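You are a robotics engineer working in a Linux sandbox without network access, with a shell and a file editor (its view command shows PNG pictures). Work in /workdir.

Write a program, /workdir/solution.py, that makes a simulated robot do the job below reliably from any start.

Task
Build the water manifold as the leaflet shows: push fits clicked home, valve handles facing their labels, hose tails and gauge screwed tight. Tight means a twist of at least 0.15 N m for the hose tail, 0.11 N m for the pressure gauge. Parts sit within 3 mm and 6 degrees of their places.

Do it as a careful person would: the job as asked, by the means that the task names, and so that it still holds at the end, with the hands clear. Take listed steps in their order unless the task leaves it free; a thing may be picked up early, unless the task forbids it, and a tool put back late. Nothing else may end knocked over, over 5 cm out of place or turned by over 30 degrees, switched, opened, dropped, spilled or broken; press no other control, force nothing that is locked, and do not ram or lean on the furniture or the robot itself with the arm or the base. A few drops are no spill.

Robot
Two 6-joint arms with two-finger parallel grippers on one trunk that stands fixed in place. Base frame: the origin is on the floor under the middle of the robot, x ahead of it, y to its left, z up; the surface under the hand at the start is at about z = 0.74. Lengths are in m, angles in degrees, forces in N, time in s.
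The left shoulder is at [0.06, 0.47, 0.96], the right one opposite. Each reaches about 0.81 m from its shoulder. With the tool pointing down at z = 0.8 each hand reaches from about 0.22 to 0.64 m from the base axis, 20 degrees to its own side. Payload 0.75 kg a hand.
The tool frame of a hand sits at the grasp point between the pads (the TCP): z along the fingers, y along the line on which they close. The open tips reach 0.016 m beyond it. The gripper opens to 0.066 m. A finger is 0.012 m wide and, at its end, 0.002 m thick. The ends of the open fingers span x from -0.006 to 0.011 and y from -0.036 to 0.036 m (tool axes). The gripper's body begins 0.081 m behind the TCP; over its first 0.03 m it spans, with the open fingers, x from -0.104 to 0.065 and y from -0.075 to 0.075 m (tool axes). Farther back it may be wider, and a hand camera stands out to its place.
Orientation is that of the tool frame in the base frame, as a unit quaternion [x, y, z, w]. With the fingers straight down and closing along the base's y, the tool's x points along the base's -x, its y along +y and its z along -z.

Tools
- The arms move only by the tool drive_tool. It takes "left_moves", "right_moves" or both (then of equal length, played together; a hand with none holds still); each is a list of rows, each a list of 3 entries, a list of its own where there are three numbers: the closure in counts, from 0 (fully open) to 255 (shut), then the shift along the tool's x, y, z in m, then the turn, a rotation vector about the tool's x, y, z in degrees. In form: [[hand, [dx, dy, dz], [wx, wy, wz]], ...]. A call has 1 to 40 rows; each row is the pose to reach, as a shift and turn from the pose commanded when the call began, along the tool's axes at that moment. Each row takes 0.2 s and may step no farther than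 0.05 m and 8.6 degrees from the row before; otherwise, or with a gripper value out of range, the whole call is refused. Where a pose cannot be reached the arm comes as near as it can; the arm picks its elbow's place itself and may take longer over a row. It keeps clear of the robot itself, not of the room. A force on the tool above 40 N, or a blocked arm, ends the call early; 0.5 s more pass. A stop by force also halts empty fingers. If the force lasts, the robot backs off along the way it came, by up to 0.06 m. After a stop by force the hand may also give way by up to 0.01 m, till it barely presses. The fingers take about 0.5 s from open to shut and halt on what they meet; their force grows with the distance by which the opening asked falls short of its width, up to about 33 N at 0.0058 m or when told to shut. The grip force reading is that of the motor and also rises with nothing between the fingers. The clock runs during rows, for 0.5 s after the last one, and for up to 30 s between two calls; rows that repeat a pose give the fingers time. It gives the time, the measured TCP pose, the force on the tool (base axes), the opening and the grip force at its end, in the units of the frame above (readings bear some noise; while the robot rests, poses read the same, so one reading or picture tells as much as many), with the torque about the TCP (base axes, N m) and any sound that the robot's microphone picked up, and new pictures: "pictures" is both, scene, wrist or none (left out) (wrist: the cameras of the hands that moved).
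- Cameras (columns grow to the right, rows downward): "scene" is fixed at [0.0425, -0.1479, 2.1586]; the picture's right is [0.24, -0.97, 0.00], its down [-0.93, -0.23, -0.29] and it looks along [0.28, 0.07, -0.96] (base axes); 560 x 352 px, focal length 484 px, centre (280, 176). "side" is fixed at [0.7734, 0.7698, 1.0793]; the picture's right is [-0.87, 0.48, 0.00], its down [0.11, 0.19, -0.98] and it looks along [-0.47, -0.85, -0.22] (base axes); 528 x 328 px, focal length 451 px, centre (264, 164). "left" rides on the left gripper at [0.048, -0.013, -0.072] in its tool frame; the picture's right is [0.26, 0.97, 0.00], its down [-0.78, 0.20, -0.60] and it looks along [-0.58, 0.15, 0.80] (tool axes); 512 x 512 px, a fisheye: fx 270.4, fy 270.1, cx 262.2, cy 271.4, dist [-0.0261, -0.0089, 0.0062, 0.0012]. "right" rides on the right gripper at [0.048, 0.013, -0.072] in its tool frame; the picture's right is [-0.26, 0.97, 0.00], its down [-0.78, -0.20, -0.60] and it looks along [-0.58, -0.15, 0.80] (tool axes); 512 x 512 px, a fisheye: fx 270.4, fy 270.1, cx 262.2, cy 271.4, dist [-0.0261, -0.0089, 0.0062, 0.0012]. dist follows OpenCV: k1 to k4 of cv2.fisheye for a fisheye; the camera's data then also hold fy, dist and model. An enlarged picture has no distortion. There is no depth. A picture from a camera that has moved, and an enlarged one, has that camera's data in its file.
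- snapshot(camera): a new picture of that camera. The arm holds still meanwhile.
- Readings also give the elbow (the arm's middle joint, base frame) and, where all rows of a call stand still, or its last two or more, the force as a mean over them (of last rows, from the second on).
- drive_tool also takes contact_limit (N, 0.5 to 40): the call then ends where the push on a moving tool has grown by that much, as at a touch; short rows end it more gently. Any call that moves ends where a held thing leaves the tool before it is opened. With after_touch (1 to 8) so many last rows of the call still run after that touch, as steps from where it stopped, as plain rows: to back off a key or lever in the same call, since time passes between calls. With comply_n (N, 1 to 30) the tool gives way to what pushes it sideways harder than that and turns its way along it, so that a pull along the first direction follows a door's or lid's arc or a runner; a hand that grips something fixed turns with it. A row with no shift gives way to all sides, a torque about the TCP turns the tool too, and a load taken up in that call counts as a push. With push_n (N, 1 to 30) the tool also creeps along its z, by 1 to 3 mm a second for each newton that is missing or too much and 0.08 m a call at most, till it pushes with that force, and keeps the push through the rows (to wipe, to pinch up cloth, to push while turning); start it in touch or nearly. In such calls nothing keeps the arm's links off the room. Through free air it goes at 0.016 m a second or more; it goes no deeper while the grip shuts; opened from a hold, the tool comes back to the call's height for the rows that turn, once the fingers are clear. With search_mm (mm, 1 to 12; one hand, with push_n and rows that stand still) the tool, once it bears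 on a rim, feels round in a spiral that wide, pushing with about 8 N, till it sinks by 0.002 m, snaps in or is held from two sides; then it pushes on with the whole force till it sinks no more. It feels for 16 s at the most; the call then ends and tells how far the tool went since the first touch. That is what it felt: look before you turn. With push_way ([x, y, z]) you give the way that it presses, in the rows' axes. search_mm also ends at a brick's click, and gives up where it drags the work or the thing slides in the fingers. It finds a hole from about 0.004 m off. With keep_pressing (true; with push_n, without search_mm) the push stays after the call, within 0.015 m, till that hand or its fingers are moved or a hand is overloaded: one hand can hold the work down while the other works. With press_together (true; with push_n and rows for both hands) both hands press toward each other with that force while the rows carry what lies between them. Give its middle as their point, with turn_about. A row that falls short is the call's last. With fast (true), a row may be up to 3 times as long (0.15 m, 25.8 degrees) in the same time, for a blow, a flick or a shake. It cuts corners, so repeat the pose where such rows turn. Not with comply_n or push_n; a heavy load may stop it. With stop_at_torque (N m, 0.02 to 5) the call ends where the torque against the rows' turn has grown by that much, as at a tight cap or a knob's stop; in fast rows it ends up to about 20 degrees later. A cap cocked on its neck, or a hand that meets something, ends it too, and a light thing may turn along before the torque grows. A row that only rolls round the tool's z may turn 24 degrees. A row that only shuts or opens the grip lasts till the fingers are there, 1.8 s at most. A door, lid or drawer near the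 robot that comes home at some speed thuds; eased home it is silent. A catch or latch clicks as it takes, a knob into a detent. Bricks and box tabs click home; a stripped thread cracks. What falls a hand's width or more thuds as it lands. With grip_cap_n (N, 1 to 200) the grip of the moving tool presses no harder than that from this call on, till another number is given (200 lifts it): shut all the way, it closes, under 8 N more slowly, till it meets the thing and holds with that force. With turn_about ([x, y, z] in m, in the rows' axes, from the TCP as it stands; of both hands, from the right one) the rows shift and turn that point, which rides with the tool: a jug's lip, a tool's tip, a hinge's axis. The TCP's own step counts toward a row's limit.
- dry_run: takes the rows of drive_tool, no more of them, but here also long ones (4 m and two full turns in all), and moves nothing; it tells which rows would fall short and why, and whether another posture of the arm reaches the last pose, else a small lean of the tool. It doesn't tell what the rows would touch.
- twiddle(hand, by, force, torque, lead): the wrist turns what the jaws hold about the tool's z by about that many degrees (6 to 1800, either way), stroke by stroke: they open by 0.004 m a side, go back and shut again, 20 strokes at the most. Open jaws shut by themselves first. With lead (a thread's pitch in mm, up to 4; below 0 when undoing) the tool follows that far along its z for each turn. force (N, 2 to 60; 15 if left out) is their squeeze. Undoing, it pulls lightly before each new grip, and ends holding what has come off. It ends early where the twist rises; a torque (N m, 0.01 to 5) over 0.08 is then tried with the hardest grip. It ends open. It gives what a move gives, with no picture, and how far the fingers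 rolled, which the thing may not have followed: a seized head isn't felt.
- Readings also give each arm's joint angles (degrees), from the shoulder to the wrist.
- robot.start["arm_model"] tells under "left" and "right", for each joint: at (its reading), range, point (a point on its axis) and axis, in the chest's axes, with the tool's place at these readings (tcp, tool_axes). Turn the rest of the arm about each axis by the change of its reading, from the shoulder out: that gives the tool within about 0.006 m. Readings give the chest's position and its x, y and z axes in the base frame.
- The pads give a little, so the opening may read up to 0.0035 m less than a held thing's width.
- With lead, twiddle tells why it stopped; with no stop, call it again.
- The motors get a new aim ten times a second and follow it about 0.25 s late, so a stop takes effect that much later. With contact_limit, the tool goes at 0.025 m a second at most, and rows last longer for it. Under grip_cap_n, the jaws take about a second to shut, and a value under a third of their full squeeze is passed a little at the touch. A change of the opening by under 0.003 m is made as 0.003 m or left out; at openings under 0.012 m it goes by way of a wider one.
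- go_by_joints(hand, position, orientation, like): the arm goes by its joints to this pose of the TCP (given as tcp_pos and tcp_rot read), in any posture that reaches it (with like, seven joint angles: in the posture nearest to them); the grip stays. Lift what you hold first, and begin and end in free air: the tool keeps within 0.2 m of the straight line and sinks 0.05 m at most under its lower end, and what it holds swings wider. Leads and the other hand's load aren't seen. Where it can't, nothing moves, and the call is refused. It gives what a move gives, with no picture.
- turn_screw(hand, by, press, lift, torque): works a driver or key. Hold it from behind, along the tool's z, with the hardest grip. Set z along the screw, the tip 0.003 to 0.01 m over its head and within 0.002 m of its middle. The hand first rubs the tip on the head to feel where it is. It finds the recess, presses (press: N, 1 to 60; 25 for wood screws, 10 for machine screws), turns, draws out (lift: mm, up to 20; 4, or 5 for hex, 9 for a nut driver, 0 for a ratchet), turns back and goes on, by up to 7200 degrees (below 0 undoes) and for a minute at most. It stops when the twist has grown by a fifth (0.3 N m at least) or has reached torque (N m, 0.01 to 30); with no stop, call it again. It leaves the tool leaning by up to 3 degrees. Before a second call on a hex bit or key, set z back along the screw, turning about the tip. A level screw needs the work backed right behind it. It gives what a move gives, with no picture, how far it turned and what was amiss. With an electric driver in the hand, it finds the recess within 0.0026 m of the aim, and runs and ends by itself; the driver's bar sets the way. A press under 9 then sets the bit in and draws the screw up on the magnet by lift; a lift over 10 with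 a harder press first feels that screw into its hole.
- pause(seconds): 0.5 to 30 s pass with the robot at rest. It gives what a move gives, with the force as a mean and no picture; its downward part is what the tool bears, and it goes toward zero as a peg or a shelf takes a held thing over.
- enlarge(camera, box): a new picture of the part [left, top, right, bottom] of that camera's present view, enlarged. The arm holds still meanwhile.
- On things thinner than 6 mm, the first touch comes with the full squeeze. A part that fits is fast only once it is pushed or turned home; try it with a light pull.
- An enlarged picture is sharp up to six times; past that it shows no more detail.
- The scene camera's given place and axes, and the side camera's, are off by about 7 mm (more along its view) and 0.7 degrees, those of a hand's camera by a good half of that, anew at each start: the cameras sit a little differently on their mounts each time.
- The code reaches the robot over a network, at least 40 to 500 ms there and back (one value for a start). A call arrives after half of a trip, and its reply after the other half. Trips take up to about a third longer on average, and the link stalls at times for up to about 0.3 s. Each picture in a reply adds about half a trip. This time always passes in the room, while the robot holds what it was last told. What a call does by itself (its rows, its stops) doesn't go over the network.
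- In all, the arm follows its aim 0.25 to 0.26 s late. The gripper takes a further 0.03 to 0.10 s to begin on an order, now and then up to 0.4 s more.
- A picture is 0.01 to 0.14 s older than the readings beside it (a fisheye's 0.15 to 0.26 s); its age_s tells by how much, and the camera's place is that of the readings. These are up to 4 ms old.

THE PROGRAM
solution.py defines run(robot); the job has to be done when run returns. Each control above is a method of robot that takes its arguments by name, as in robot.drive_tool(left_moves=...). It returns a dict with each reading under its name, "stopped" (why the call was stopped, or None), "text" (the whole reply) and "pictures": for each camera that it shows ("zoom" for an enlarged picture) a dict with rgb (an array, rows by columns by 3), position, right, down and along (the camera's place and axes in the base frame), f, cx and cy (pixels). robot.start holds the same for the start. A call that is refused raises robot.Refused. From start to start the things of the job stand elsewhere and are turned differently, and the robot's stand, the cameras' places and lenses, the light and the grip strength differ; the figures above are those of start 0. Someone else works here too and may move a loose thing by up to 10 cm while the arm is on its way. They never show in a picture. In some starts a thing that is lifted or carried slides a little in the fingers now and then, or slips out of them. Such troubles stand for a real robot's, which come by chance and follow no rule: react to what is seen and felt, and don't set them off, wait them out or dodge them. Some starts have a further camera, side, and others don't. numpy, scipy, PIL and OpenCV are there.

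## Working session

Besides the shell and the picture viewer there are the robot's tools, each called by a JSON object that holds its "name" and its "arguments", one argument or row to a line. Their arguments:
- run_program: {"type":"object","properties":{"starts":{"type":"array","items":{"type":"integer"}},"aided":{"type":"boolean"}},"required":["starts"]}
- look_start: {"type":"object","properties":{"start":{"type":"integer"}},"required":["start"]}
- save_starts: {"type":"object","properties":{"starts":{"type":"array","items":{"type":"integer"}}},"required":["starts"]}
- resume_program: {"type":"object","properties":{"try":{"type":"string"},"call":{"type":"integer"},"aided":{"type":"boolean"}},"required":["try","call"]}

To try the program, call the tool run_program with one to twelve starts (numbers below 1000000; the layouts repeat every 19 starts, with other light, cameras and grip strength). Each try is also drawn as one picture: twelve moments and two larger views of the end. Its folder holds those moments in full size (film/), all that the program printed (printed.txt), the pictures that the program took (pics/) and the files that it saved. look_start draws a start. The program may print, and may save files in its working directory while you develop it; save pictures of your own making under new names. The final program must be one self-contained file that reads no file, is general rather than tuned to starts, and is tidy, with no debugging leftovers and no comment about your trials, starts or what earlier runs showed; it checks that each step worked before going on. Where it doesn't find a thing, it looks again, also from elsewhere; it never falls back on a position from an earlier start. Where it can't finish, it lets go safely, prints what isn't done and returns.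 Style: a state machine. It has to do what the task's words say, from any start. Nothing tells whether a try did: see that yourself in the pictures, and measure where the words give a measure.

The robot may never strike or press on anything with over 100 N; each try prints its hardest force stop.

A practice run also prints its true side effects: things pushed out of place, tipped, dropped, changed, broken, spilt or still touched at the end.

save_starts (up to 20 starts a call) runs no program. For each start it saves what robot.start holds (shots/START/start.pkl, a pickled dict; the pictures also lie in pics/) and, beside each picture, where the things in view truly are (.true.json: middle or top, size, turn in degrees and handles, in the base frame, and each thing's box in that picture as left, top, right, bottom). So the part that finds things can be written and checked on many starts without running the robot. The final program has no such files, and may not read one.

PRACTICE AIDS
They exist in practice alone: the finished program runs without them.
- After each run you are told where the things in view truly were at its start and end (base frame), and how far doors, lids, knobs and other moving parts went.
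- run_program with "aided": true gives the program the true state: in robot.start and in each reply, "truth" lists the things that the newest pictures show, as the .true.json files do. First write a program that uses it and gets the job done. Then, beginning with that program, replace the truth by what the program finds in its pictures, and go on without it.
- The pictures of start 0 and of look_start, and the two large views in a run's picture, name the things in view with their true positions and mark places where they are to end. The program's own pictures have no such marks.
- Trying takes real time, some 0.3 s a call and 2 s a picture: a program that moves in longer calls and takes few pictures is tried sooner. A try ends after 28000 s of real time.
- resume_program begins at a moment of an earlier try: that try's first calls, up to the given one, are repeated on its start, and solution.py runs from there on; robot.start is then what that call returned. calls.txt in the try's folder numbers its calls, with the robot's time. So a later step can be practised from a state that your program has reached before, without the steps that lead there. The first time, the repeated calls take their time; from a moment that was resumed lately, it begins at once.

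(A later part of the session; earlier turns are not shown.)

```bash
cd /workdir && cat src/40_arm.py && cat src/00_geometry.py
```

```text
# ---------------------------------------------------------------------------------- the arms
SHOULDER = dict(left=(0.06, 0.47, 0.96), right=(0.06, -0.47, 0.96))
UPPER_ARM, FOREARM, HAND_LENGTH = (0.06, 0.0, 0.3), 0.3, 0.1997
LOWEST = np.array([-40, -60, 30, -170, -100, -170])      # joint angles that the program keeps within
HIGHEST = np.array([85, 68, 152, 170, 115, 170])
LEAST_PITCH = 9                                          # the wrist is singular at zero
MOST_ROWS = 40
COMPLIANCE = np.array([0.13, 0.13, 0.11, 0.65, 0.35, 0.65])      # degrees per N m


def joint_frames(side, q):
    """The frames of the six joints and of the tool, in the base frame."""
    s = -1 if side == 'left' else 1
    q = np.moveaxis(np.asarray(q, float), -1, 0)
    links = (shift(*SHOULDER[side]) @ rz(s * q[0]), ry(q[1]), shift(*UPPER_ARM) @ ry(q[2] - 90),
             shift(FOREARM) @ rx(s * q[3]), ry(q[4]), rx(s * q[5]), shift(HAND_LENGTH) @ ry(90))
    return list(itertools.accumulate(links, np.matmul))


def forward(side, q):
    return joint_frames(side, q)[-1]


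def inverse(side, T, flipped=False):
    """The joint angles for tool poses (NaN where out of reach); flipped bends the wrist the other way."""
    s = -1 if side == 'left' else 1
    wrist = T[..., :3, 3] - HAND_LENGTH * T[..., :3, 2] - SHOULDER[side]
    azimuth, out, far = heading(wrist), np.hypot(wrist[..., 0], wrist[..., 1]), norm(wrist, axis=-1)
    upper, offset = norm(UPPER_ARM), deg(np.arctan2(UPPER_ARM[0], UPPER_ARM[2]))
    with np.errstate(invalid='ignore'):
        rise = np.arccos((upper ** 2 + far ** 2 - FOREARM ** 2) / (2 * upper * far))
        bend = np.arccos((far ** 2 - upper ** 2 - FOREARM ** 2) / (2 * upper * FOREARM))
    shoulder, elbow = deg(np.arctan2(out, wrist[..., 2]) - rise) - offset, deg(bend) + offset
    M = ry(90 - shoulder - elbow) @ rz(-azimuth) @ T @ ry(-90)
    way = np.where(flipped, -1, 1)
    return np.stack([s * azimuth, shoulder, elbow, s * deg(np.arctan2(way * M[..., 1, 0], -way * M[..., 2, 0])),
                     way * deg(np.arccos(np.clip(M[..., 0, 0], -1, 1))),
                     s * deg(np.arctan2(way * M[..., 0, 1], way * M[..., 0, 2]))], -1)


def jacobian(side, q, point=None):
    """How a point of the hand (the TCP if none) moves and turns with each joint, per radian."""
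    s = -1 if side == 'left' else 1
    frames = np.array(joint_frames(side, q))
    axes = frames[np.arange(6), :3, [2, 1, 1, 0, 1, 0]] * np.array([s, 1, 1, s, 1, s])[:, None]
    point = frames[6, :3, 3] if point is None else point
    return np.hstack([np.cross(axes, point - frames[:6, :3, 3]), axes]).T


def gravity_torques(side, q):
    frames = joint_frames(side, q)
    shoulder, elbow, wrist = (frames[k][:3, 3] for k in (0, 2, 3))
    masses = ((0.8, (shoulder + elbow) / 2, 2), (0.75, (elbow + wrist) / 2, 3),
              (1.0, wrist + 0.08 * frames[6][:3, 2], 6))
    return sum(-9.81 * kg * jacobian(side, q, at)[2] * (np.arange(6) < joints) for kg, at, joints in masses)


class Trouble(Exception):
    """A step did not go as planned; the state machine recovers from it."""


class Arm:
    """One arm: its calibration against the board, and moves that make up for sag and friction."""

    def __init__(self, robot, side, board):
        self.robot, self.side = robot, side
        self.board = board                  # the board's pose, as this arm finds it
        self.offsets = np.zeros(6)          # true joint angles less the readings
        self.cov = np.diag(np.r_[rad([1.5, 1.5, 1.5, 2.5, 2.5, 4]), 0.02, 0.02, 0.004, rad([0.1, 0.1, 0.8])] ** 2)
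        self.mount = None                   # the tool's pose in the hand camera's frame
        self.tint = None                    # that camera's colour cast
        self.bias = np.zeros(6)             # the lag of each joint that the model of sag and friction misses
        self.closure, self.squeeze, self.heard = 0, 200, ''
        self.take(robot.start)
        self.at_rest()

    def at_rest(self):
        """Takes the motors' command to be what holds the arm where it is, as it is after any stop."""
        self.way = np.zeros(6)
        self.command = self.q + self.lead(self.q, self.way)

    def take(self, reply):
        """Notes the readings of a reply. The tool's pose reads finer than the joints, so both are used."""
        side = self.side
        q = np.delete(np.array(reply[side + '_joint angles'], float), 2)
        T = forward(side, q)
        turned = Rotation.from_quat(reply[side + '_tcp_rot']) * Rotation.from_matrix(T[:3, :3].T)
        weight = 1 / np.array([1e-4] * 3 + [6e-4] * 3)
        A = jacobian(side, q) * weight[:, None]
        miss = np.r_[reply[side + '_tcp_pos'] - T[:3, 3], turned.as_rotvec()] * weight
        self.q = q + deg(np.linalg.solve(A.T @ A + np.eye(6) / rad(0.035) ** 2, A.T @ miss))
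        self.opening = reply[side + '_opening']
        back = self.board[:3, :3].T
        self.force = back @ reply.get(side + '_mean force', reply[side + '_ft_force'])
        self.torque = back @ reply[side + '_ft_torque']
        self.reply = reply
        self.heard += ' '.join(re.findall('^heard:.*', reply['text'], re.MULTILINE))
        return reply

    def tool(self, q=None):
        """The tool's true pose on the board."""
        return inv(self.board) @ forward(self.side, (self.q if q is None else q) + self.offsets)

    def camera(self):
        return self.tool() @ inv(self.mount)

    def joints(self, T, flipped=None):
        """The joint readings at which the tool truly has the poses T."""
        return inverse(self.side, self.board @ T, self.q[4] < 0 if flipped is None else flipped) - self.offsets

    def sight(self):
        """How the board would seem to move with each error of the calibration."""
        J = jacobian(self.side, self.q + self.offsets, np.zeros(3))
        return np.hstack([-adjoint(inv(self.board)) @ J, np.eye(6)])

    def slack(self):
        """What the calibration cannot explain, as a motion of the board."""
        return spread(0.5, 0.25, self.tool() @ shift(z=-0.1))

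    def board_doubt(self):
        H = self.sight()
        return H @ self.cov @ H.T + self.slack()

    def calibrate(self, fit):
        """Learns from a fit of the board in this arm's camera."""
        H = self.sight()
        gain = self.cov @ H.T @ np.linalg.inv(self.board_doubt() + fit.cov)
        step = gain @ untwist(self.camera() @ fit.T)
        self.offsets = self.offsets + deg(step[:6])
        self.board = self.board @ twist(step[6:])
        self.cov = self.cov - gain @ H @ self.cov
        self.cov[6:, 6:] += spread([0.25, 0.25, 0], [0, 0, 0.04])      # the board is loose

    def lead(self, q, way, wrench=None):
        """How far the command must run ahead of joints that move that way, with that wrench on the work."""
        torque = gravity_torques(self.side, q)
        if wrench is not None:
            R = self.board[:3, :3]
            torque = torque - jacobian(self.side, q).T @ np.r_[R @ wrench[:3], R @ wrench[3:]]
        friction = np.array([0.1, 0.2, 0.33, 0.24, 0.22, 0.24]) + [0, 0.075, 0, 0, 0, 0] * np.abs(torque)
        return self.bias + [0, -0.15, 0, 0, -0.07, 0] - COMPLIANCE * torque + way * friction

    def go(self, q, splits=3):
        """Goes by the joints, in free air; where the robot finds no such way, in shorter legs."""
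        way = np.clip(self.way + (q - self.q) / 0.05, -1, 1)
        command = q + self.lead(q, way) - self.bias / 2
        aim = forward(self.side, command)
        try:
            self.take(self.robot.go_by_joints(
                hand=self.side, position=aim[:3, 3].tolist(), like=np.insert(command, 2, 0).tolist(),
                orientation=Rotation.from_matrix(aim[:3, :3]).as_quat().tolist()))
            self.command, self.way, self.bias = command, way, self.bias / 2
        except self.robot.Refused as refusal:
            log('REFUSED', splits, self.side, self.q.round(), q.round(), refusal)  #dev
            if splits:
                stops = self.q + np.outer((0.5, 0.35, 0.65), q - self.q)
                self.go(max(stops, key=lambda stop: min(abs(stop[4]), LEAST_PITCH)), splits - 1)
                self.go(q, splits - 1)
            elif q[4] * self.q[4] > 0:
                self.follow([q])
        self.check_arrival(q)

    def glide(self, q):
        """Goes the same way gently, in rows; these cannot pass a straight wrist."""
        n = int(np.ceil((np.abs(q - self.q) / [3, 3, 3, 6, 6, 6]).max()))
        path = np.linspace(self.q, q, n + 1)[1:]
        straight = np.flatnonzero(np.abs(path[:-1, 4]) < LEAST_PITCH)
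        if len(straight):
            self.follow(path[:straight[0]])
            self.go(path[straight[-1] + 1])
            path = path[straight[-1] + 2:]
        self.follow(path)
        self.check_arrival(q)

    def check_arrival(self, q):
        if self.reply['stopped'] or np.abs(self.q - q).max() > 5:
            self.at_rest()
            raise Trouble(f'the {self.side} arm did not get where it was sent')

    def send(self, commands, **options):
        """Plays joint commands as rows of drive_tool, with more rows between those too far apart."""
        steps = []
        for before, command in zip([self.command] + list(commands), commands):
            poses = forward(self.side, np.linspace(before, command, 9))
            d = np.array([untwist(T) for T in inv(poses[:-1]) @ poses[1:]]) * 8
            n = 1 + int(max(norm(d[:, :3], axis=1).max() / 0.04, deg(norm(d[:, 3:], axis=1)).max() / 7.5))
            steps += list(np.linspace(before, command, n + 1)[1:])
        pictures = options.pop('pictures', 'none')
        while steps:
            moves = [untwist(T) for T in inv(forward(self.side, self.command)) @ forward(self.side, steps[:MOST_ROWS])]
            moves = list(itertools.takewhile(lambda d: norm(d[3:]) < rad(150), moves))
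            rows = [[self.closure, d[:3].tolist(), deg(d[3:]).tolist()] for d in moves]
            try:
                self.take(self.robot.drive_tool(**{self.side + '_moves': rows}, **options, grip_cap_n=self.squeeze,
                                                pictures=pictures if len(rows) == len(steps) else 'none'))
            except self.robot.Refused as refusal:
                raise Trouble(f'the {self.side} arm refused a move: {refusal}')
            self.command, steps = steps[len(rows) - 1], steps[len(rows):]
            if self.reply['stopped']:
                self.at_rest()
                break
        return self.reply

    def follow(self, path, hold=0, wrench=None, joints=6, **options):
        """Follows joint angles, one row each; only so many joints from the shoulder get a new command.

        With a wrench it works against something, and a stop is no trouble."""
        if not len(path):
            return
        if not np.isfinite(path).all():
            raise Trouble(f'the {self.side} arm cannot reach there')
        commands, before, start = [], self.q, self.q
        for q in path:
            self.way = np.clip(self.way + (q - before) / 0.04, -1, 1)
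            commands.append(np.where(np.arange(6) < joints, q + self.lead(q, self.way, wrench), self.command))
            before = q
        stopped = self.send(commands + commands[-1:] * hold, **options)['stopped']
        if wrench is None:
            if stopped:
                raise Trouble(f'the {self.side} arm was {stopped}')
            asked = (np.abs(self.way) > 0.9) & (np.abs(path[-1] - start) > 0.04) & (np.arange(6) < joints)
            gain = np.array([0.6, 0.6, 0.6, 0.15, 0.5, 0.15])
            self.bias += asked * gain * np.clip(path[-1] - self.q, -0.4, 0.4)

    def line(self, goal, pace=0.02, **options):
        """Moves the tool straight to a pose, by the pace in each row."""
        start = self.tool()
        d = untwist(inv(start) @ goal)
        n = int(max(1, np.ceil(norm(d[:3]) / pace), np.ceil(deg(norm(d[3:])) / 5)))
        self.follow(self.joints(np.array([start @ twist(d * k / n) for k in range(1, n + 1)])), **options)

    def settle(self, point, goal, within=0.6 * MM, tries=4):
        """Brings a point of the hand (tool frame) to the goal, with the large joints alone."""
        for _ in range(tries):
            here = apply(self.tool(), point)
            if norm((goal - here) * [1, 1, 0.6]) < within:
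                break
            J = jacobian(self.side, self.q + self.offsets, apply(self.board, here))[:3, :3]
            step = deg(np.linalg.solve(J, self.board[:3, :3] @ (goal - here)))
            self.follow([self.q + np.r_[step, 0, 0, 0]], joints=3)
        return goal - apply(self.tool(), point)

    def grip(self, opening, squeeze=None, hold=0, **options):
        """Moves the fingers only."""
        self.closure = int(np.clip(255 * (1 - opening / WIDEST), 0, 255))
        self.squeeze = squeeze or self.squeeze
        return self.send([self.command] * (1 + hold), **options)


"""Builds the water manifold of the leaflet.

The steps, in the leaflet's order: three risers and the gauge adaptor are pushed into the
manifold, the valves onto the risers, the strainer washers are laid into the valves, the hose
tails and the gauge are screwed tight.

Everything is placed in the board's frame: its origin lies on the table under the middle of the
manifold, x points away from the labels and z up. Shapes of the board and the parts are fitted
to the pictures; the same fits calibrate each arm as it works. Lengths are in metres and angles
in degrees, unless said otherwise. Poses are 4 x 4 matrices.
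"""
import collections
import itertools
import re

import cv2
import numpy as np
from scipy.sparse.csgraph import dijkstra
from scipy.spatial import ConvexHull
from scipy.spatial.transform import Rotation

MM = 1e-3
rad, deg, norm = np.radians, np.degrees, np.linalg.norm


# ---------------------------------------------------------------------------------- geometry
def unit(v):
    v = np.asarray(v, float)
    return v / norm(v, axis=-1, keepdims=True)


def shift(x=0.0, y=0.0, z=0.0):
    T = np.tile(np.eye(4), np.broadcast(x, y, z).shape + (1, 1))
    T[..., 0, 3], T[..., 1, 3], T[..., 2, 3] = x, y, z
    return T


def turn(axis, angle):
    T = np.tile(np.eye(4), np.shape(angle) + (1, 1))
    i, j = (axis + 1) % 3, (axis + 2) % 3
    T[..., i, i] = T[..., j, j] = np.cos(rad(angle))
    T[..., j, i] = np.sin(rad(angle))
    T[..., i, j] = -T[..., j, i]
    return T


def rx(angle):
    return turn(0, angle)


def ry(angle):
    return turn(1, angle)


def rz(angle):
    return turn(2, angle)


def pose(rotation, position):
    T = shift(*position)
    T[:3, :3] = rotation
    return T


def inv(T):
    back = T.copy()
    back[..., :3, :3] = np.swapaxes(T[..., :3, :3], -1, -2)
    back[..., :3, 3] = -np.einsum('...ij,...j->...i', back[..., :3, :3], T[..., :3, 3])
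    return back


def apply(T, points):
    return np.asarray(points) @ T[:3, :3].T + T[:3, 3]


def twist(d):
    """The pose of a shift and a rotation vector (in radians)."""
    return pose(Rotation.from_rotvec(d[3:]).as_matrix(), d[:3])


def untwist(T):
    return np.r_[T[:3, 3], Rotation.from_matrix(T[:3, :3]).as_rotvec()]


def adjoint(T):
    """Takes a small motion in the frame T to the same motion in T's parent frame."""
    R = T[:3, :3]
    return np.block([[R, np.cross(T[:3, 3], R.T).T], [np.zeros((3, 3)), R]])


def spread(mm, degrees, frame=None):
    """A covariance of small motions, given along the axes of a frame and about its origin."""
    A = np.eye(6) if frame is None else adjoint(frame)
    return A @ np.diag(np.r_[np.ones(3) * mm * MM, np.ones(3) * rad(degrees)] ** 2) @ A.T


def angle_between(a, b):
    return deg(np.arccos(np.clip(np.sum(unit(a) * unit(b), axis=-1), -1, 1)))


def wrap(angle):
    return (angle + 180) % 360 - 180


def heading(v):
    return deg(np.arctan2(v[..., 1], v[..., 0]))


def tool_turn(azimuth, lean, roll=0):
    """Fingers that lean from straight down toward the azimuth; at roll 0 the camera is underneath."""
    return rz(azimuth) @ ry(180 - np.asarray(lean)) @ rz(roll)
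```

```bash
cd /workdir && cat src/50_planning.py
```

```text
# ---------------------------------------------------------------------------------- planning
BACK_OFF, LIFT = 0.055, 0.045       # the straight ways to and from a grip
FAR = 0.03                          # a gap wider than this is as good as any
LEAST_GAP = -1.8 * MM               # where nothing else will do, a finger may scrape along something
FINGER_GAPS = (0.008, 0.004)        # between an open finger and the part, at each side
AZIMUTHS = np.arange(0, 360, 15.0)
LEANS = (0, 15, 30, 40, 50, 58, 66, 75, 85, 95, 110, 125, 140, 160, 180)
PLATFORM = box((-400, 205), (-620, 620), (0, 855))      # the robot's own, in the base frame


class Part:
    """One part, where it is, and how far it has got: loose, held, laid (in its place) or fast."""

    def __init__(self, kind, T, *others):
        self.kind, self.T, self.state, self.solids = kind, T, 'loose', kind.solids
        self.others = others        # poses that would look much the same from where it was seen
        self.tried = False          # whether a try at its socket has shown which end is which

    @property
    def middle(self):
        return apply(self.T, self.kind.middle)

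    @property
    def mouth(self):
        return apply(self.T, [0, 0, self.kind.length])

    def blocks(self):
        return [block.moved(self.T) for block in self.kind.blocks]


Leg = collections.namedtuple('Leg', 'cost part arm place')      # one arm takes one part to one place


def part_spheres(kind, in_hand):
    """A group of spheres, like those of the hand, for a part that it holds."""
    spheres = [(0, 0, z, kind.radius + 2 * MM) for z in np.linspace(6 * MM, kind.length - 6 * MM, 5)]
    if not kind.is_round:
        spheres += [(-0.03, 0, z, 0.01) for z in (0.018, 0.033, 0.048)]
    spheres = np.array(spheres)
    return np.c_[apply(in_hand, spheres[:, :3]), spheres[:, 3], np.zeros(len(spheres))]


def clearance(tools, opening, blocks, groups=HAND):
    """The least gap between the blocks and the hand at each of these poses."""
    gaps = np.full(len(tools), FAR)
    if not len(tools):
        return gaps
    position, axes = tools[:, :3, 3], np.ascontiguousarray(np.swapaxes(tools[:, :3, :3], 1, 2))
    blocks = [b for b in blocks if b.distance(position[::1 + len(tools) // 400]).min() < 0.3]
    for group in groups:
        centre = group[:, :3].mean(0)
        size = (norm(group[:, :3] - centre, axis=1) + group[:, 3]).max()
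        origin = position + axes[:, 1] * np.reshape(group[0, 4] * opening / 2, (-1, 1))
        middles = origin + centre @ axes
        for block in blocks:
            i = np.flatnonzero((block.distance(middles) - size < gaps) & (gaps > -4 * MM))
            if len(i):
                points = origin[i, None] + group[:, :3] @ axes[i]
                found = block.distance(points.reshape(-1, 3)).reshape(len(i), -1) - group[:, 3]
                gaps[i] = np.minimum(gaps[i], found.min(1))
    return gaps


def forearm_clearance(arm, q, blocks):
    frames = joint_frames(arm.side, q + arm.offsets)
    elbow, wrist = (apply(inv(arm.board), frames[k][:, :3, 3]) for k in (2, 3))
    points = np.concatenate([wrist + t * (elbow - wrist) for t in (0.15, 0.35, 0.6)])
    tall = [b for b in blocks if b.frame[2, 3] + norm(b.half) > 0.09]
    return np.min([b.distance(points) for b in tall], 0).reshape(3, -1).min(0) - 0.04


def gap_cost(gap):
    scrape = np.where(gap < 0, 7 - 6000 * gap, 0)
    return np.where(gap > LEAST_GAP, 3 * np.exp(-np.maximum(gap, 0) / 0.0025) + scrape, np.inf)


def turning_cost(angle):
    return np.where(np.abs(wrap(angle)) < 1, 0, 2 + np.abs(wrap(angle)) / 90)


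def joint_cost(q):
    """How near joint angles are to a limit, to full stretch or to the wrist's singularity."""
    pitch = np.abs(q[..., 4])
    cost = (np.maximum(48 - q[..., 2], 0) / 14) ** 2 + (np.maximum(25 - pitch, 0) / 14) ** 2
    cost += (np.maximum(np.abs(q[..., [3, 5]]) - 140, 0) ** 2).sum(-1) / 900 + 0.4 * (q[..., 4] < 0)
    return np.where(((q > LOWEST) & (q < HIGHEST)).all(-1) & (pitch > LEAST_PITCH), cost, np.inf)


def posture_costs(arm, tools, ways):
    """The cost of reaching each tool pose and the poses on the ways from it, and the joints for it."""
    cost, joints = np.full(len(tools), np.inf), np.zeros((len(tools), 6))
    wrist = apply(arm.board, tools[:, :3, 3] - HAND_LENGTH * tools[:, :3, 2])
    i = np.flatnonzero((norm(wrist - SHOULDER[arm.side], axis=1) < 0.604) & (wrist[:, 0] > 0.13))
    plain = arm.joints(np.stack([tools[i]] + [way(tools[i]) for way in ways]), False)
    flipped = wrap((plain + arm.offsets) * [1, 1, 1, 1, -1, 1] + [0, 0, 0, 180, 0, 180]) - arm.offsets
    for q in (plain, flipped):
        each = joint_cost(q)
        smooth = (np.abs(q - q[0]).max((0, 2), initial=0) < 50) & (q[..., 4] * q[0, :, 4] > 0).all(0)
        total = np.where(smooth, 0.6 * each[0] + 0.4 * each.max(0), np.inf)
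        better = total < cost[i]
        cost[i[better]], joints[i[better]] = total[better], q[0, better]
    return cost, joints


def backed_off(tools):
    return tools @ shift(z=-BACK_OFF)


def lifted(tools):
    return shift(z=LIFT) @ tools


def pad_point(back):
    """The middle of the pads, so far from the TCP toward the tips."""
    return shift(2.5 * MM + 0.1 * back, 0, back)


def open_width(width, gap):
    return np.minimum(width + 2 * gap, WIDEST)


class Grips:
    """The ways to hold a kind of part: tool poses in its frame, by style and by azimuth about its axis."""

    def __init__(self, kind):
        styles = np.array([(*station, lean, roll, back) for station in kind.stations for lean in LEANS
                           for roll in (0, 180) for back in kind.backs])
        z, radius, cost, self.lean, self.roll, back = styles.T
        self.width = 2 * radius
        held = tool_turn(AZIMUTHS, self.lean[:, None], self.roll[:, None])
        self.poses = shift(z=z[:, None]) @ held @ inv(pad_point(back))[:, None]
        n = 1 if kind.is_round else len(AZIMUTHS)
        tools, width = self.poses[:, :n].reshape(-1, 4, 4), np.repeat(self.width, n)
        gap = np.full(len(tools), -FAR)
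        i = np.flatnonzero(clearance(tools, width + 0.002, kind.blocks, FACES) > 0.5 * MM)
        gap[i] = np.min([clearance(tools[i] @ shift(z=-k * 0.012), width[i] + 0.008, kind.blocks) for k in range(3)], 0)
        near = np.where(gap > -0.5 * MM, gap_cost(gap + 0.5 * MM), np.inf)
        self.cost = (cost + (back / 0.01) ** 2 / 2)[:, None] + near.reshape(-1, n) + 0 * AZIMUTHS
        self.usable = np.isfinite(self.cost).any(1, keepdims=True)
        self.blind = (1.5 * (self.roll > 0) * (self.lean > 10) + 0.4 * (self.lean < 25))[:, None]     # a poor view


class Planner:
    """Chooses grips, places to set parts down and paths, clear of everything known."""

    def __init__(self, arms):
        self.arms = arms
        self.parts = []
        self.leaflet = []
        self.last = None        # the style of the grip that was planned last
        self.grips = {kind: Grips(kind) for kind in KINDS if kind not in VALVES}
        self.grips.update(dict.fromkeys(VALVES, Grips(VALVES[0])))

    def obstacles(self, *spared):
        """All but the supports, grown a little: a finger may brush a support, but nothing else."""
        blocks = FIXTURES[len(SUPPORTS):] + self.leaflet + [PLATFORM.moved(inv(self.arms[0].board))]
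        blocks += [b for part in self.parts if part not in spared and part.state != 'held' for b in part.blocks()]
        return [Block(b.frame, b.half + 1.5 * MM, b.is_round) for b in blocks]

    def hold_costs(self, arm, tools, width, blocks, ways=(backed_off, lifted)):
        """For tool poses that hold a part so wide: their cost, their joints and how wide to open there."""
        cost, joints = posture_costs(arm, tools, ways)
        width, opening = np.full(len(tools), width), np.zeros(len(tools))
        i = np.flatnonzero(np.isfinite(cost))
        shut = clearance(tools[i], width[i], SUPPORTS + blocks)
        cost[i[shut <= LEAST_GAP]] = np.inf
        i, shut = i[shut > LEAST_GAP], shut[shut > LEAST_GAP]
        if len(i):
            shut = np.minimum(shut, forearm_clearance(arm, joints[i], blocks))
        best = np.full(len(i), np.inf)
        for extra, gap in zip((0, 0.8), FINGER_GAPS):
            k = np.flatnonzero(best > extra + gap_cost(shut))
            wide, at = open_width(width[i[k]], gap), tools[i[k]]
            free = np.minimum(shut[k], clearance(at, wide, SUPPORTS + blocks))
            for back in (0.015, 0.035):
                free = np.minimum(free, clearance(at @ shift(z=-back), wide, blocks))
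            total = extra + gap_cost(free)
            better = total < best[k]
            best[k[better]], opening[i[k[better]]] = total[better], wide[better]
        cost[i] += best
        return cost + 3 * tools[:, 2, 1] ** 2 + np.maximum(tools[:, 2, 2] + 0.45, 0), joints, opening

    def grip_costs(self, arm, kind, places, blocks, wanted, **options):
        """Tables by place, style and azimuth: the cost of the wanted grips, their joints and their opening."""
        grips, index = self.grips[kind], []
        for n, place in enumerate(places):
            up = place[2] @ grips.poses
            lowest = np.min([up @ point for point in ((0.054, 0, -0.076, 1), (-0.1, 0, -0.111, 1))], 0)
            style, azimuth = np.nonzero(wanted & (up[..., 2] < 0.4) & (np.abs(up[..., 1]) < 0.75) & (lowest > 0.018))
            index.append(np.c_[0 * style + n, style, azimuth])
        n, style, azimuth = index = tuple(np.vstack(index).T)
        tools = np.array(places)[n] @ grips.poses[style, azimuth]
        shape = (len(places),) + grips.cost.shape
        tables = np.full(shape, np.inf, np.float32), np.zeros(shape + (6,), np.float32), np.zeros(shape, np.float32)
        for table, values in zip(tables, self.hold_costs(arm, tools, grips.width[style], blocks, **options)):
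            table[index] = values
        return tables

    def pick_costs(self, arm, kind, places, blocks, wanted=True):
        """Costs by what stays the same while a part is carried: a round part's azimuth does not."""
        own = self.grips[kind].cost
        table = self.grip_costs(arm, kind, places, blocks, wanted & np.isfinite(own))[0] + own
        return table.min(-1, keepdims=True) if kind.is_round else table

    def fit_costs(self, arm, kind, goal, blocks):
        """The same for a part's place in the manifold, where a valve may still be turned."""
        grips = self.grips[kind]
        table = self.grip_costs(arm, kind, [goal], blocks, grips.usable)[0][0] + grips.blind
        if kind.is_round:
            return (table + grips.cost).min(-1, keepdims=True)
        return grips.cost + (table[:, None] + turning_cost(AZIMUTHS - AZIMUTHS[:, None])).min(-1)

    @staticmethod
    def spots(blocks):
        """Free places on the board, spread along it, each with the room around it."""
        x, y = np.meshgrid(np.arange(-0.16, 0.125, 0.01), np.arange(-0.37, 0.375, 0.01))
        points = np.c_[x.ravel(), y.ravel(), np.full(x.size, (BOARD_TOP + 9) * MM)]
        room = np.min([b.distance(points) for b in SUPPORTS[2:] + blocks], 0)
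        room = np.minimum(room, 0.035 + np.minimum(0.165 - np.abs(points[:, 0] + 0.02), 0.4 - np.abs(points[:, 1])))
        worth = np.minimum(room, 0.075) - 0.012 * (points[:, 0] > 0.06) - 0.02 * np.abs(points[:, 1])
        spots = []
        while len(spots) < 7 and worth.max() > 0:
            k = worth.argmax()
            spots.append((shift(*points[k, :2], BOARD_TOP * MM), room[k]))
            worth[norm(points - points[k], axis=1) < 0.085] = 0
        return spots

    def rests(self, part, blocks):
        """Ways to set a part down for a new grip, and a cost for each."""
        kind, rests = part.kind, []
        for spot, room in self.spots(blocks):
            if room > np.hypot(*kind.corners[:, :2].T).max() + 0.008:
                stand = {'riser': 0.6, 'washer': 0.3, 'gauge': 0.8}.get(kind.family, 0)
                rests += [(spot @ rz(yaw) @ kind.upright, stand) for yaw in AZIMUTHS[::24 if kind.is_round else 2]]
            if room > np.hypot(kind.length / 2, kind.radius) + 0.012 and kind is not WASHER:
                lying = min(kind.lying, key=lambda T: norm(T[2, :3] - part.T[2, :3]))
                rests += [(spot @ rz(yaw) @ lying, 0.5) for yaw in AZIMUTHS[::3]]
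        return [T for T, _ in rests], np.array([cost for _, cost in rests])

    def least_pick_cost(self, part, blocks):
        return min(self.pick_costs(arm, part.kind, [part.T], blocks).min() for arm in self.arms)

    def route(self, part, goal, spared=(), later=None):
        """The first leg of the cheapest way to bring a part to the goal, with up to two new grips.

        With later, the part is first set down where it can still be taken once these blocks are there."""
        kind, blocks, regrip = part.kind, self.obstacles(part, *spared), 3.0
        picks = [self.pick_costs(arm, kind, [part.T], blocks)[0] for arm in self.arms]
        best = Leg(np.inf, part, None, None)
        if not any(np.isfinite(pick).any() for pick in picks):
            return best
        blocks = blocks + (later or [])
        fits = [self.fit_costs(arm, kind, goal, blocks) for arm in self.arms]
        for arm, pick, fit in zip(self.arms, picks, fits):
            if later is None and (pick + fit).min() < best.cost:
                best = Leg((pick + fit).min(), part, arm, goal)
        places, extra = self.rests(part, blocks)
        for regrips in (1, 2):
            if best.cost < regrip * regrips + 2.5 or not places:
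                break
            rests = [self.pick_costs(arm, kind, places, blocks, np.isfinite(pick) | np.isfinite(fit) | (regrips > 1))
                     for arm, pick, fit in zip(self.arms, picks, fits)]
            onward = extra + regrip + np.min([(rest + fit).min((1, 2)) for rest, fit in zip(rests, fits)], 0)
            if regrips > 1:
                onward = extra + regrip + np.min([(rest + (rest + onward[:, None, None]).min(0)).min((1, 2))
                                                  for rest in rests], 0)
            for arm, pick, rest in zip(self.arms, picks, rests):
                total = (pick + rest).min((1, 2)) + onward
                if total.min() < best.cost:
                    best = Leg(total.min(), part, arm, places[total.argmin()])
        return best

    def grip(self, arm, part, place, fitting, near=None):
        """The best grip that takes a part to that place: tool pose, joints, width and opening."""
        kind, blocks = part.kind, self.obstacles(part)
        grips = self.grips[kind]
        put = self.fit_costs(arm, kind, place, blocks) if fitting else self.pick_costs(arm, kind, [place], blocks)[0]
        cost, joints, opening = (table[0] for table in
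                                 self.grip_costs(arm, kind, [part.T], blocks, np.isfinite(put + grips.cost)))
        total = cost + grips.cost + put + (0 if near is None else np.abs(joints - near).max(-1) / 40)
        key = np.unravel_index(total.argmin(), total.shape)
        if not np.isfinite(total[key]):
            return None
        self.last = grips, key[0]
        return part.T @ grips.poses[key], joints[key].astype(float), grips.width[key[0]], float(opening[key])

    def regret(self):
        """Makes the last grip, and those like it, less likely to be chosen again."""
        if self.last:
            grips, style = self.last
            grips.cost[(grips.lean == grips.lean[style]) & (grips.roll == grips.roll[style])] += 1.5
        self.last = None

    def placing(self, arm, part, in_hand, width, place, fitting):
        """How to hold a part at a place, given how it sits in the hand: cost, tool pose, joints and opening."""
        turns = np.arange(0, 360, 5.0) if part.kind.is_round or fitting else np.zeros(1)
        tools = place @ rz(turns) @ inv(in_hand)
        cost, joints, opening = self.hold_costs(arm, tools, width, self.obstacles(part))
        k = (cost + (0 if part.kind.is_round else turning_cost(turns))).argmin()
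        return cost[k], tools[k], joints[k], opening[k]

    def stroke(self, part, angle):
        """The best grip to turn a standing part about its axis by the angle, or as far as one stroke goes.

        Gives the arm, the tool's pose, its joints, the width, the opening and the stroke's angle."""
        grips, best = self.grips[part.kind], (np.inf, None)
        step, needed = int(np.sign(angle)), int(np.ceil(abs(angle) / AZIMUTHS[1]))
        for arm in self.arms:
            cost, joints, opening = (table[0] for table in self.grip_costs(
                arm, part.kind, [part.T], self.obstacles(part), grips.usable & (grips.lean[:, None] < 100),
                ways=(backed_off,)))
            smooth = np.abs(np.roll(joints, -step, 1) - joints).max(-1) < 40
            worst, narrowest = cost, opening
            for k in range(1, min(needed, 16) + 1):
                worst = np.where(np.roll(smooth, (1 - k) * step, 1), np.maximum(worst, np.roll(cost, -k * step, 1)), np.inf)
                narrowest = np.minimum(narrowest, np.roll(opening, -k * step, 1))
                total = worst + grips.cost + grips.blind + 1.5 * np.log2(np.ceil(needed / k))
                key = np.unravel_index(total.argmin(), total.shape)
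                if total[key] < best[0]:
                    self.last = grips, key[0]
                    best = total[key], (arm, part.T @ grips.poses[key], joints[key].astype(float), grips.width[key[0]],
                                        float(narrowest[key]), step * min(abs(angle), k * AZIMUTHS[1]))
        return best[1]

    def viewpoint(self, arm, target, azimuth, lean, distance):
        """The cost and the joints of a view of a point, with the fingers pointing at it about that way."""
        turns = tool_turn(AZIMUTHS, np.arange(0, 61, 15.0)[:, None]).reshape(-1, 4, 4)
        tools, blocks = shift(*target) @ turns @ shift(z=-distance), SUPPORTS + self.obstacles()
        cost, joints = posture_costs(arm, tools, ())
        gap = np.minimum(clearance(tools, WIDEST, blocks), forearm_clearance(arm, joints, blocks))
        cost += gap_cost(gap - 0.02) + angle_between(tools[:, :3, 2], tool_turn(azimuth, lean)[:3, 2]) / 20
        return cost.min(), joints[cost.argmin()]

    def path(self, arm, goal, load=()):
        """Joint angles to go by, from where the arm is to the goal; load holds a held part's spheres.

        The legs between random postures are taken for free until the most promising ones have been checked."""
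        blocks, groups, random = SUPPORTS + self.obstacles(), HAND + list(load), np.random.default_rng(0)
        ends = np.array([arm.q, goal])

        def room(q):
            tools = arm.tool(q)
            gap = np.minimum(clearance(tools, arm.opening, blocks, groups), forearm_clearance(arm, q, blocks))
            return tools[:, :3, 3], gap

        def risk(tcp):
            """Of losing a part that slips out there."""
            beyond = (tcp[..., 0] < -0.19) | (np.abs(tcp[..., 1]) > 0.45)
            return bool(load) * (2500 * np.maximum(tcp[..., 2] - 0.08, 0) + 1000 * beyond)

        def fine(tcp, gap):
            near = end_gaps - 0.2 * np.abs(end_gaps) - 2 * MM + 0.2 * norm(tcp[..., None, :] - end_points, axis=-1)
            return gap > np.minimum(near.min(-1), 0.022)

        end_points, end_gaps = room(ends)
        for count in (60, 250, 600):
            nodes = np.vstack([ends, self.waypoints(arm, ends, count, random)])
            tcp, gap = room(nodes)
            nodes, tcp = nodes[fine(tcp, gap)], tcp[fine(tcp, gap)]
            length = norm(tcp - tcp[:, None], axis=2)
            graph = 30 + np.abs(nodes - nodes[:, None]).max(2) + length * (100 + 0.8 * risk((tcp + tcp[:, None]) / 2))
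            checked = np.eye(len(nodes), dtype=bool)
            for _ in range(40):
                far, before = dijkstra(graph, indices=[0, 1], return_predecessors=True)
                if np.isinf(far[1, 0]):
                    break
                stops = [0]
                while stops[-1] != 1:
                    stops.append(before[1, stops[-1]])
                if checked[stops[:-1], stops[1:]].all():
                    return nodes[stops[1:]]
                promise = np.where(checked, np.inf, far[0, :, None] + graph + far[1])
                a, b = np.unravel_index(np.argsort(promise, axis=None)[:60], graph.shape)
                t = np.linspace(0, 1, 25)[:, None, None]
                way, gap = room((nodes[a] + t * (nodes[b] - nodes[a])).reshape(-1, 6))
                way, gap = way.reshape(len(t), -1, 3), gap.reshape(len(t), -1)
                free = fine(way, gap).all(0) & (norm(way - way[0] - t * (way[-1] - way[0]), axis=2).max(0) < 0.17)
                free &= way[..., 2].min(0) > np.minimum(way[0, :, 2], way[-1, :, 2]) - 0.035
                cost = 30 + np.abs(nodes[a] - nodes[b]).max(1) + 3000 * (FAR - gap.mean(0))
                cost += (norm(np.diff(way, axis=0), axis=2) * (100 + risk(way[1:]))).sum(0)
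                graph[a, b] = graph[b, a] = np.where(free, cost, np.inf)
                checked[a, b] = checked[b, a] = True
        raise Trouble(f'no free path for the {arm.side} arm')

    @staticmethod
    def waypoints(arm, ends, count, random):
        """Postures above both ends of a way, drawn in toward the shoulder, and strewn about between them."""
        t = np.clip(random.uniform(-0.3, 1.3, (count, 1)), 0, 1)
        q = ends[0] + t * (ends[1] - ends[0])
        q[:, 3:] += random.normal(0, 30, (count, 3)) * random.random((count, 1))
        tools, (a, b) = arm.tool(q), arm.tool(ends)[:, :3, 3]
        tools[:, :3, 3] = a + t * (b - a) + random.normal(0, 0.08, (count, 3)) * random.random((count, 1))
        tools[:, 2, 3] = random.uniform(0.07, 0.36, count)
        found = [arm.joints(tools, q[:, 4] < 0)]
        for end in ends:
            found.append(arm.joints(shift(z=np.array([0.03, 0.06, 0.12, 0.2])) @ arm.tool(end), end[4] < 0))
            found.append([np.r_[end[0], -12, 100, wrist] for wrist in (end[3:], (0, 60, 0))])
        found = np.vstack(found)
        return found[np.isfinite(joint_cost(found))]
```

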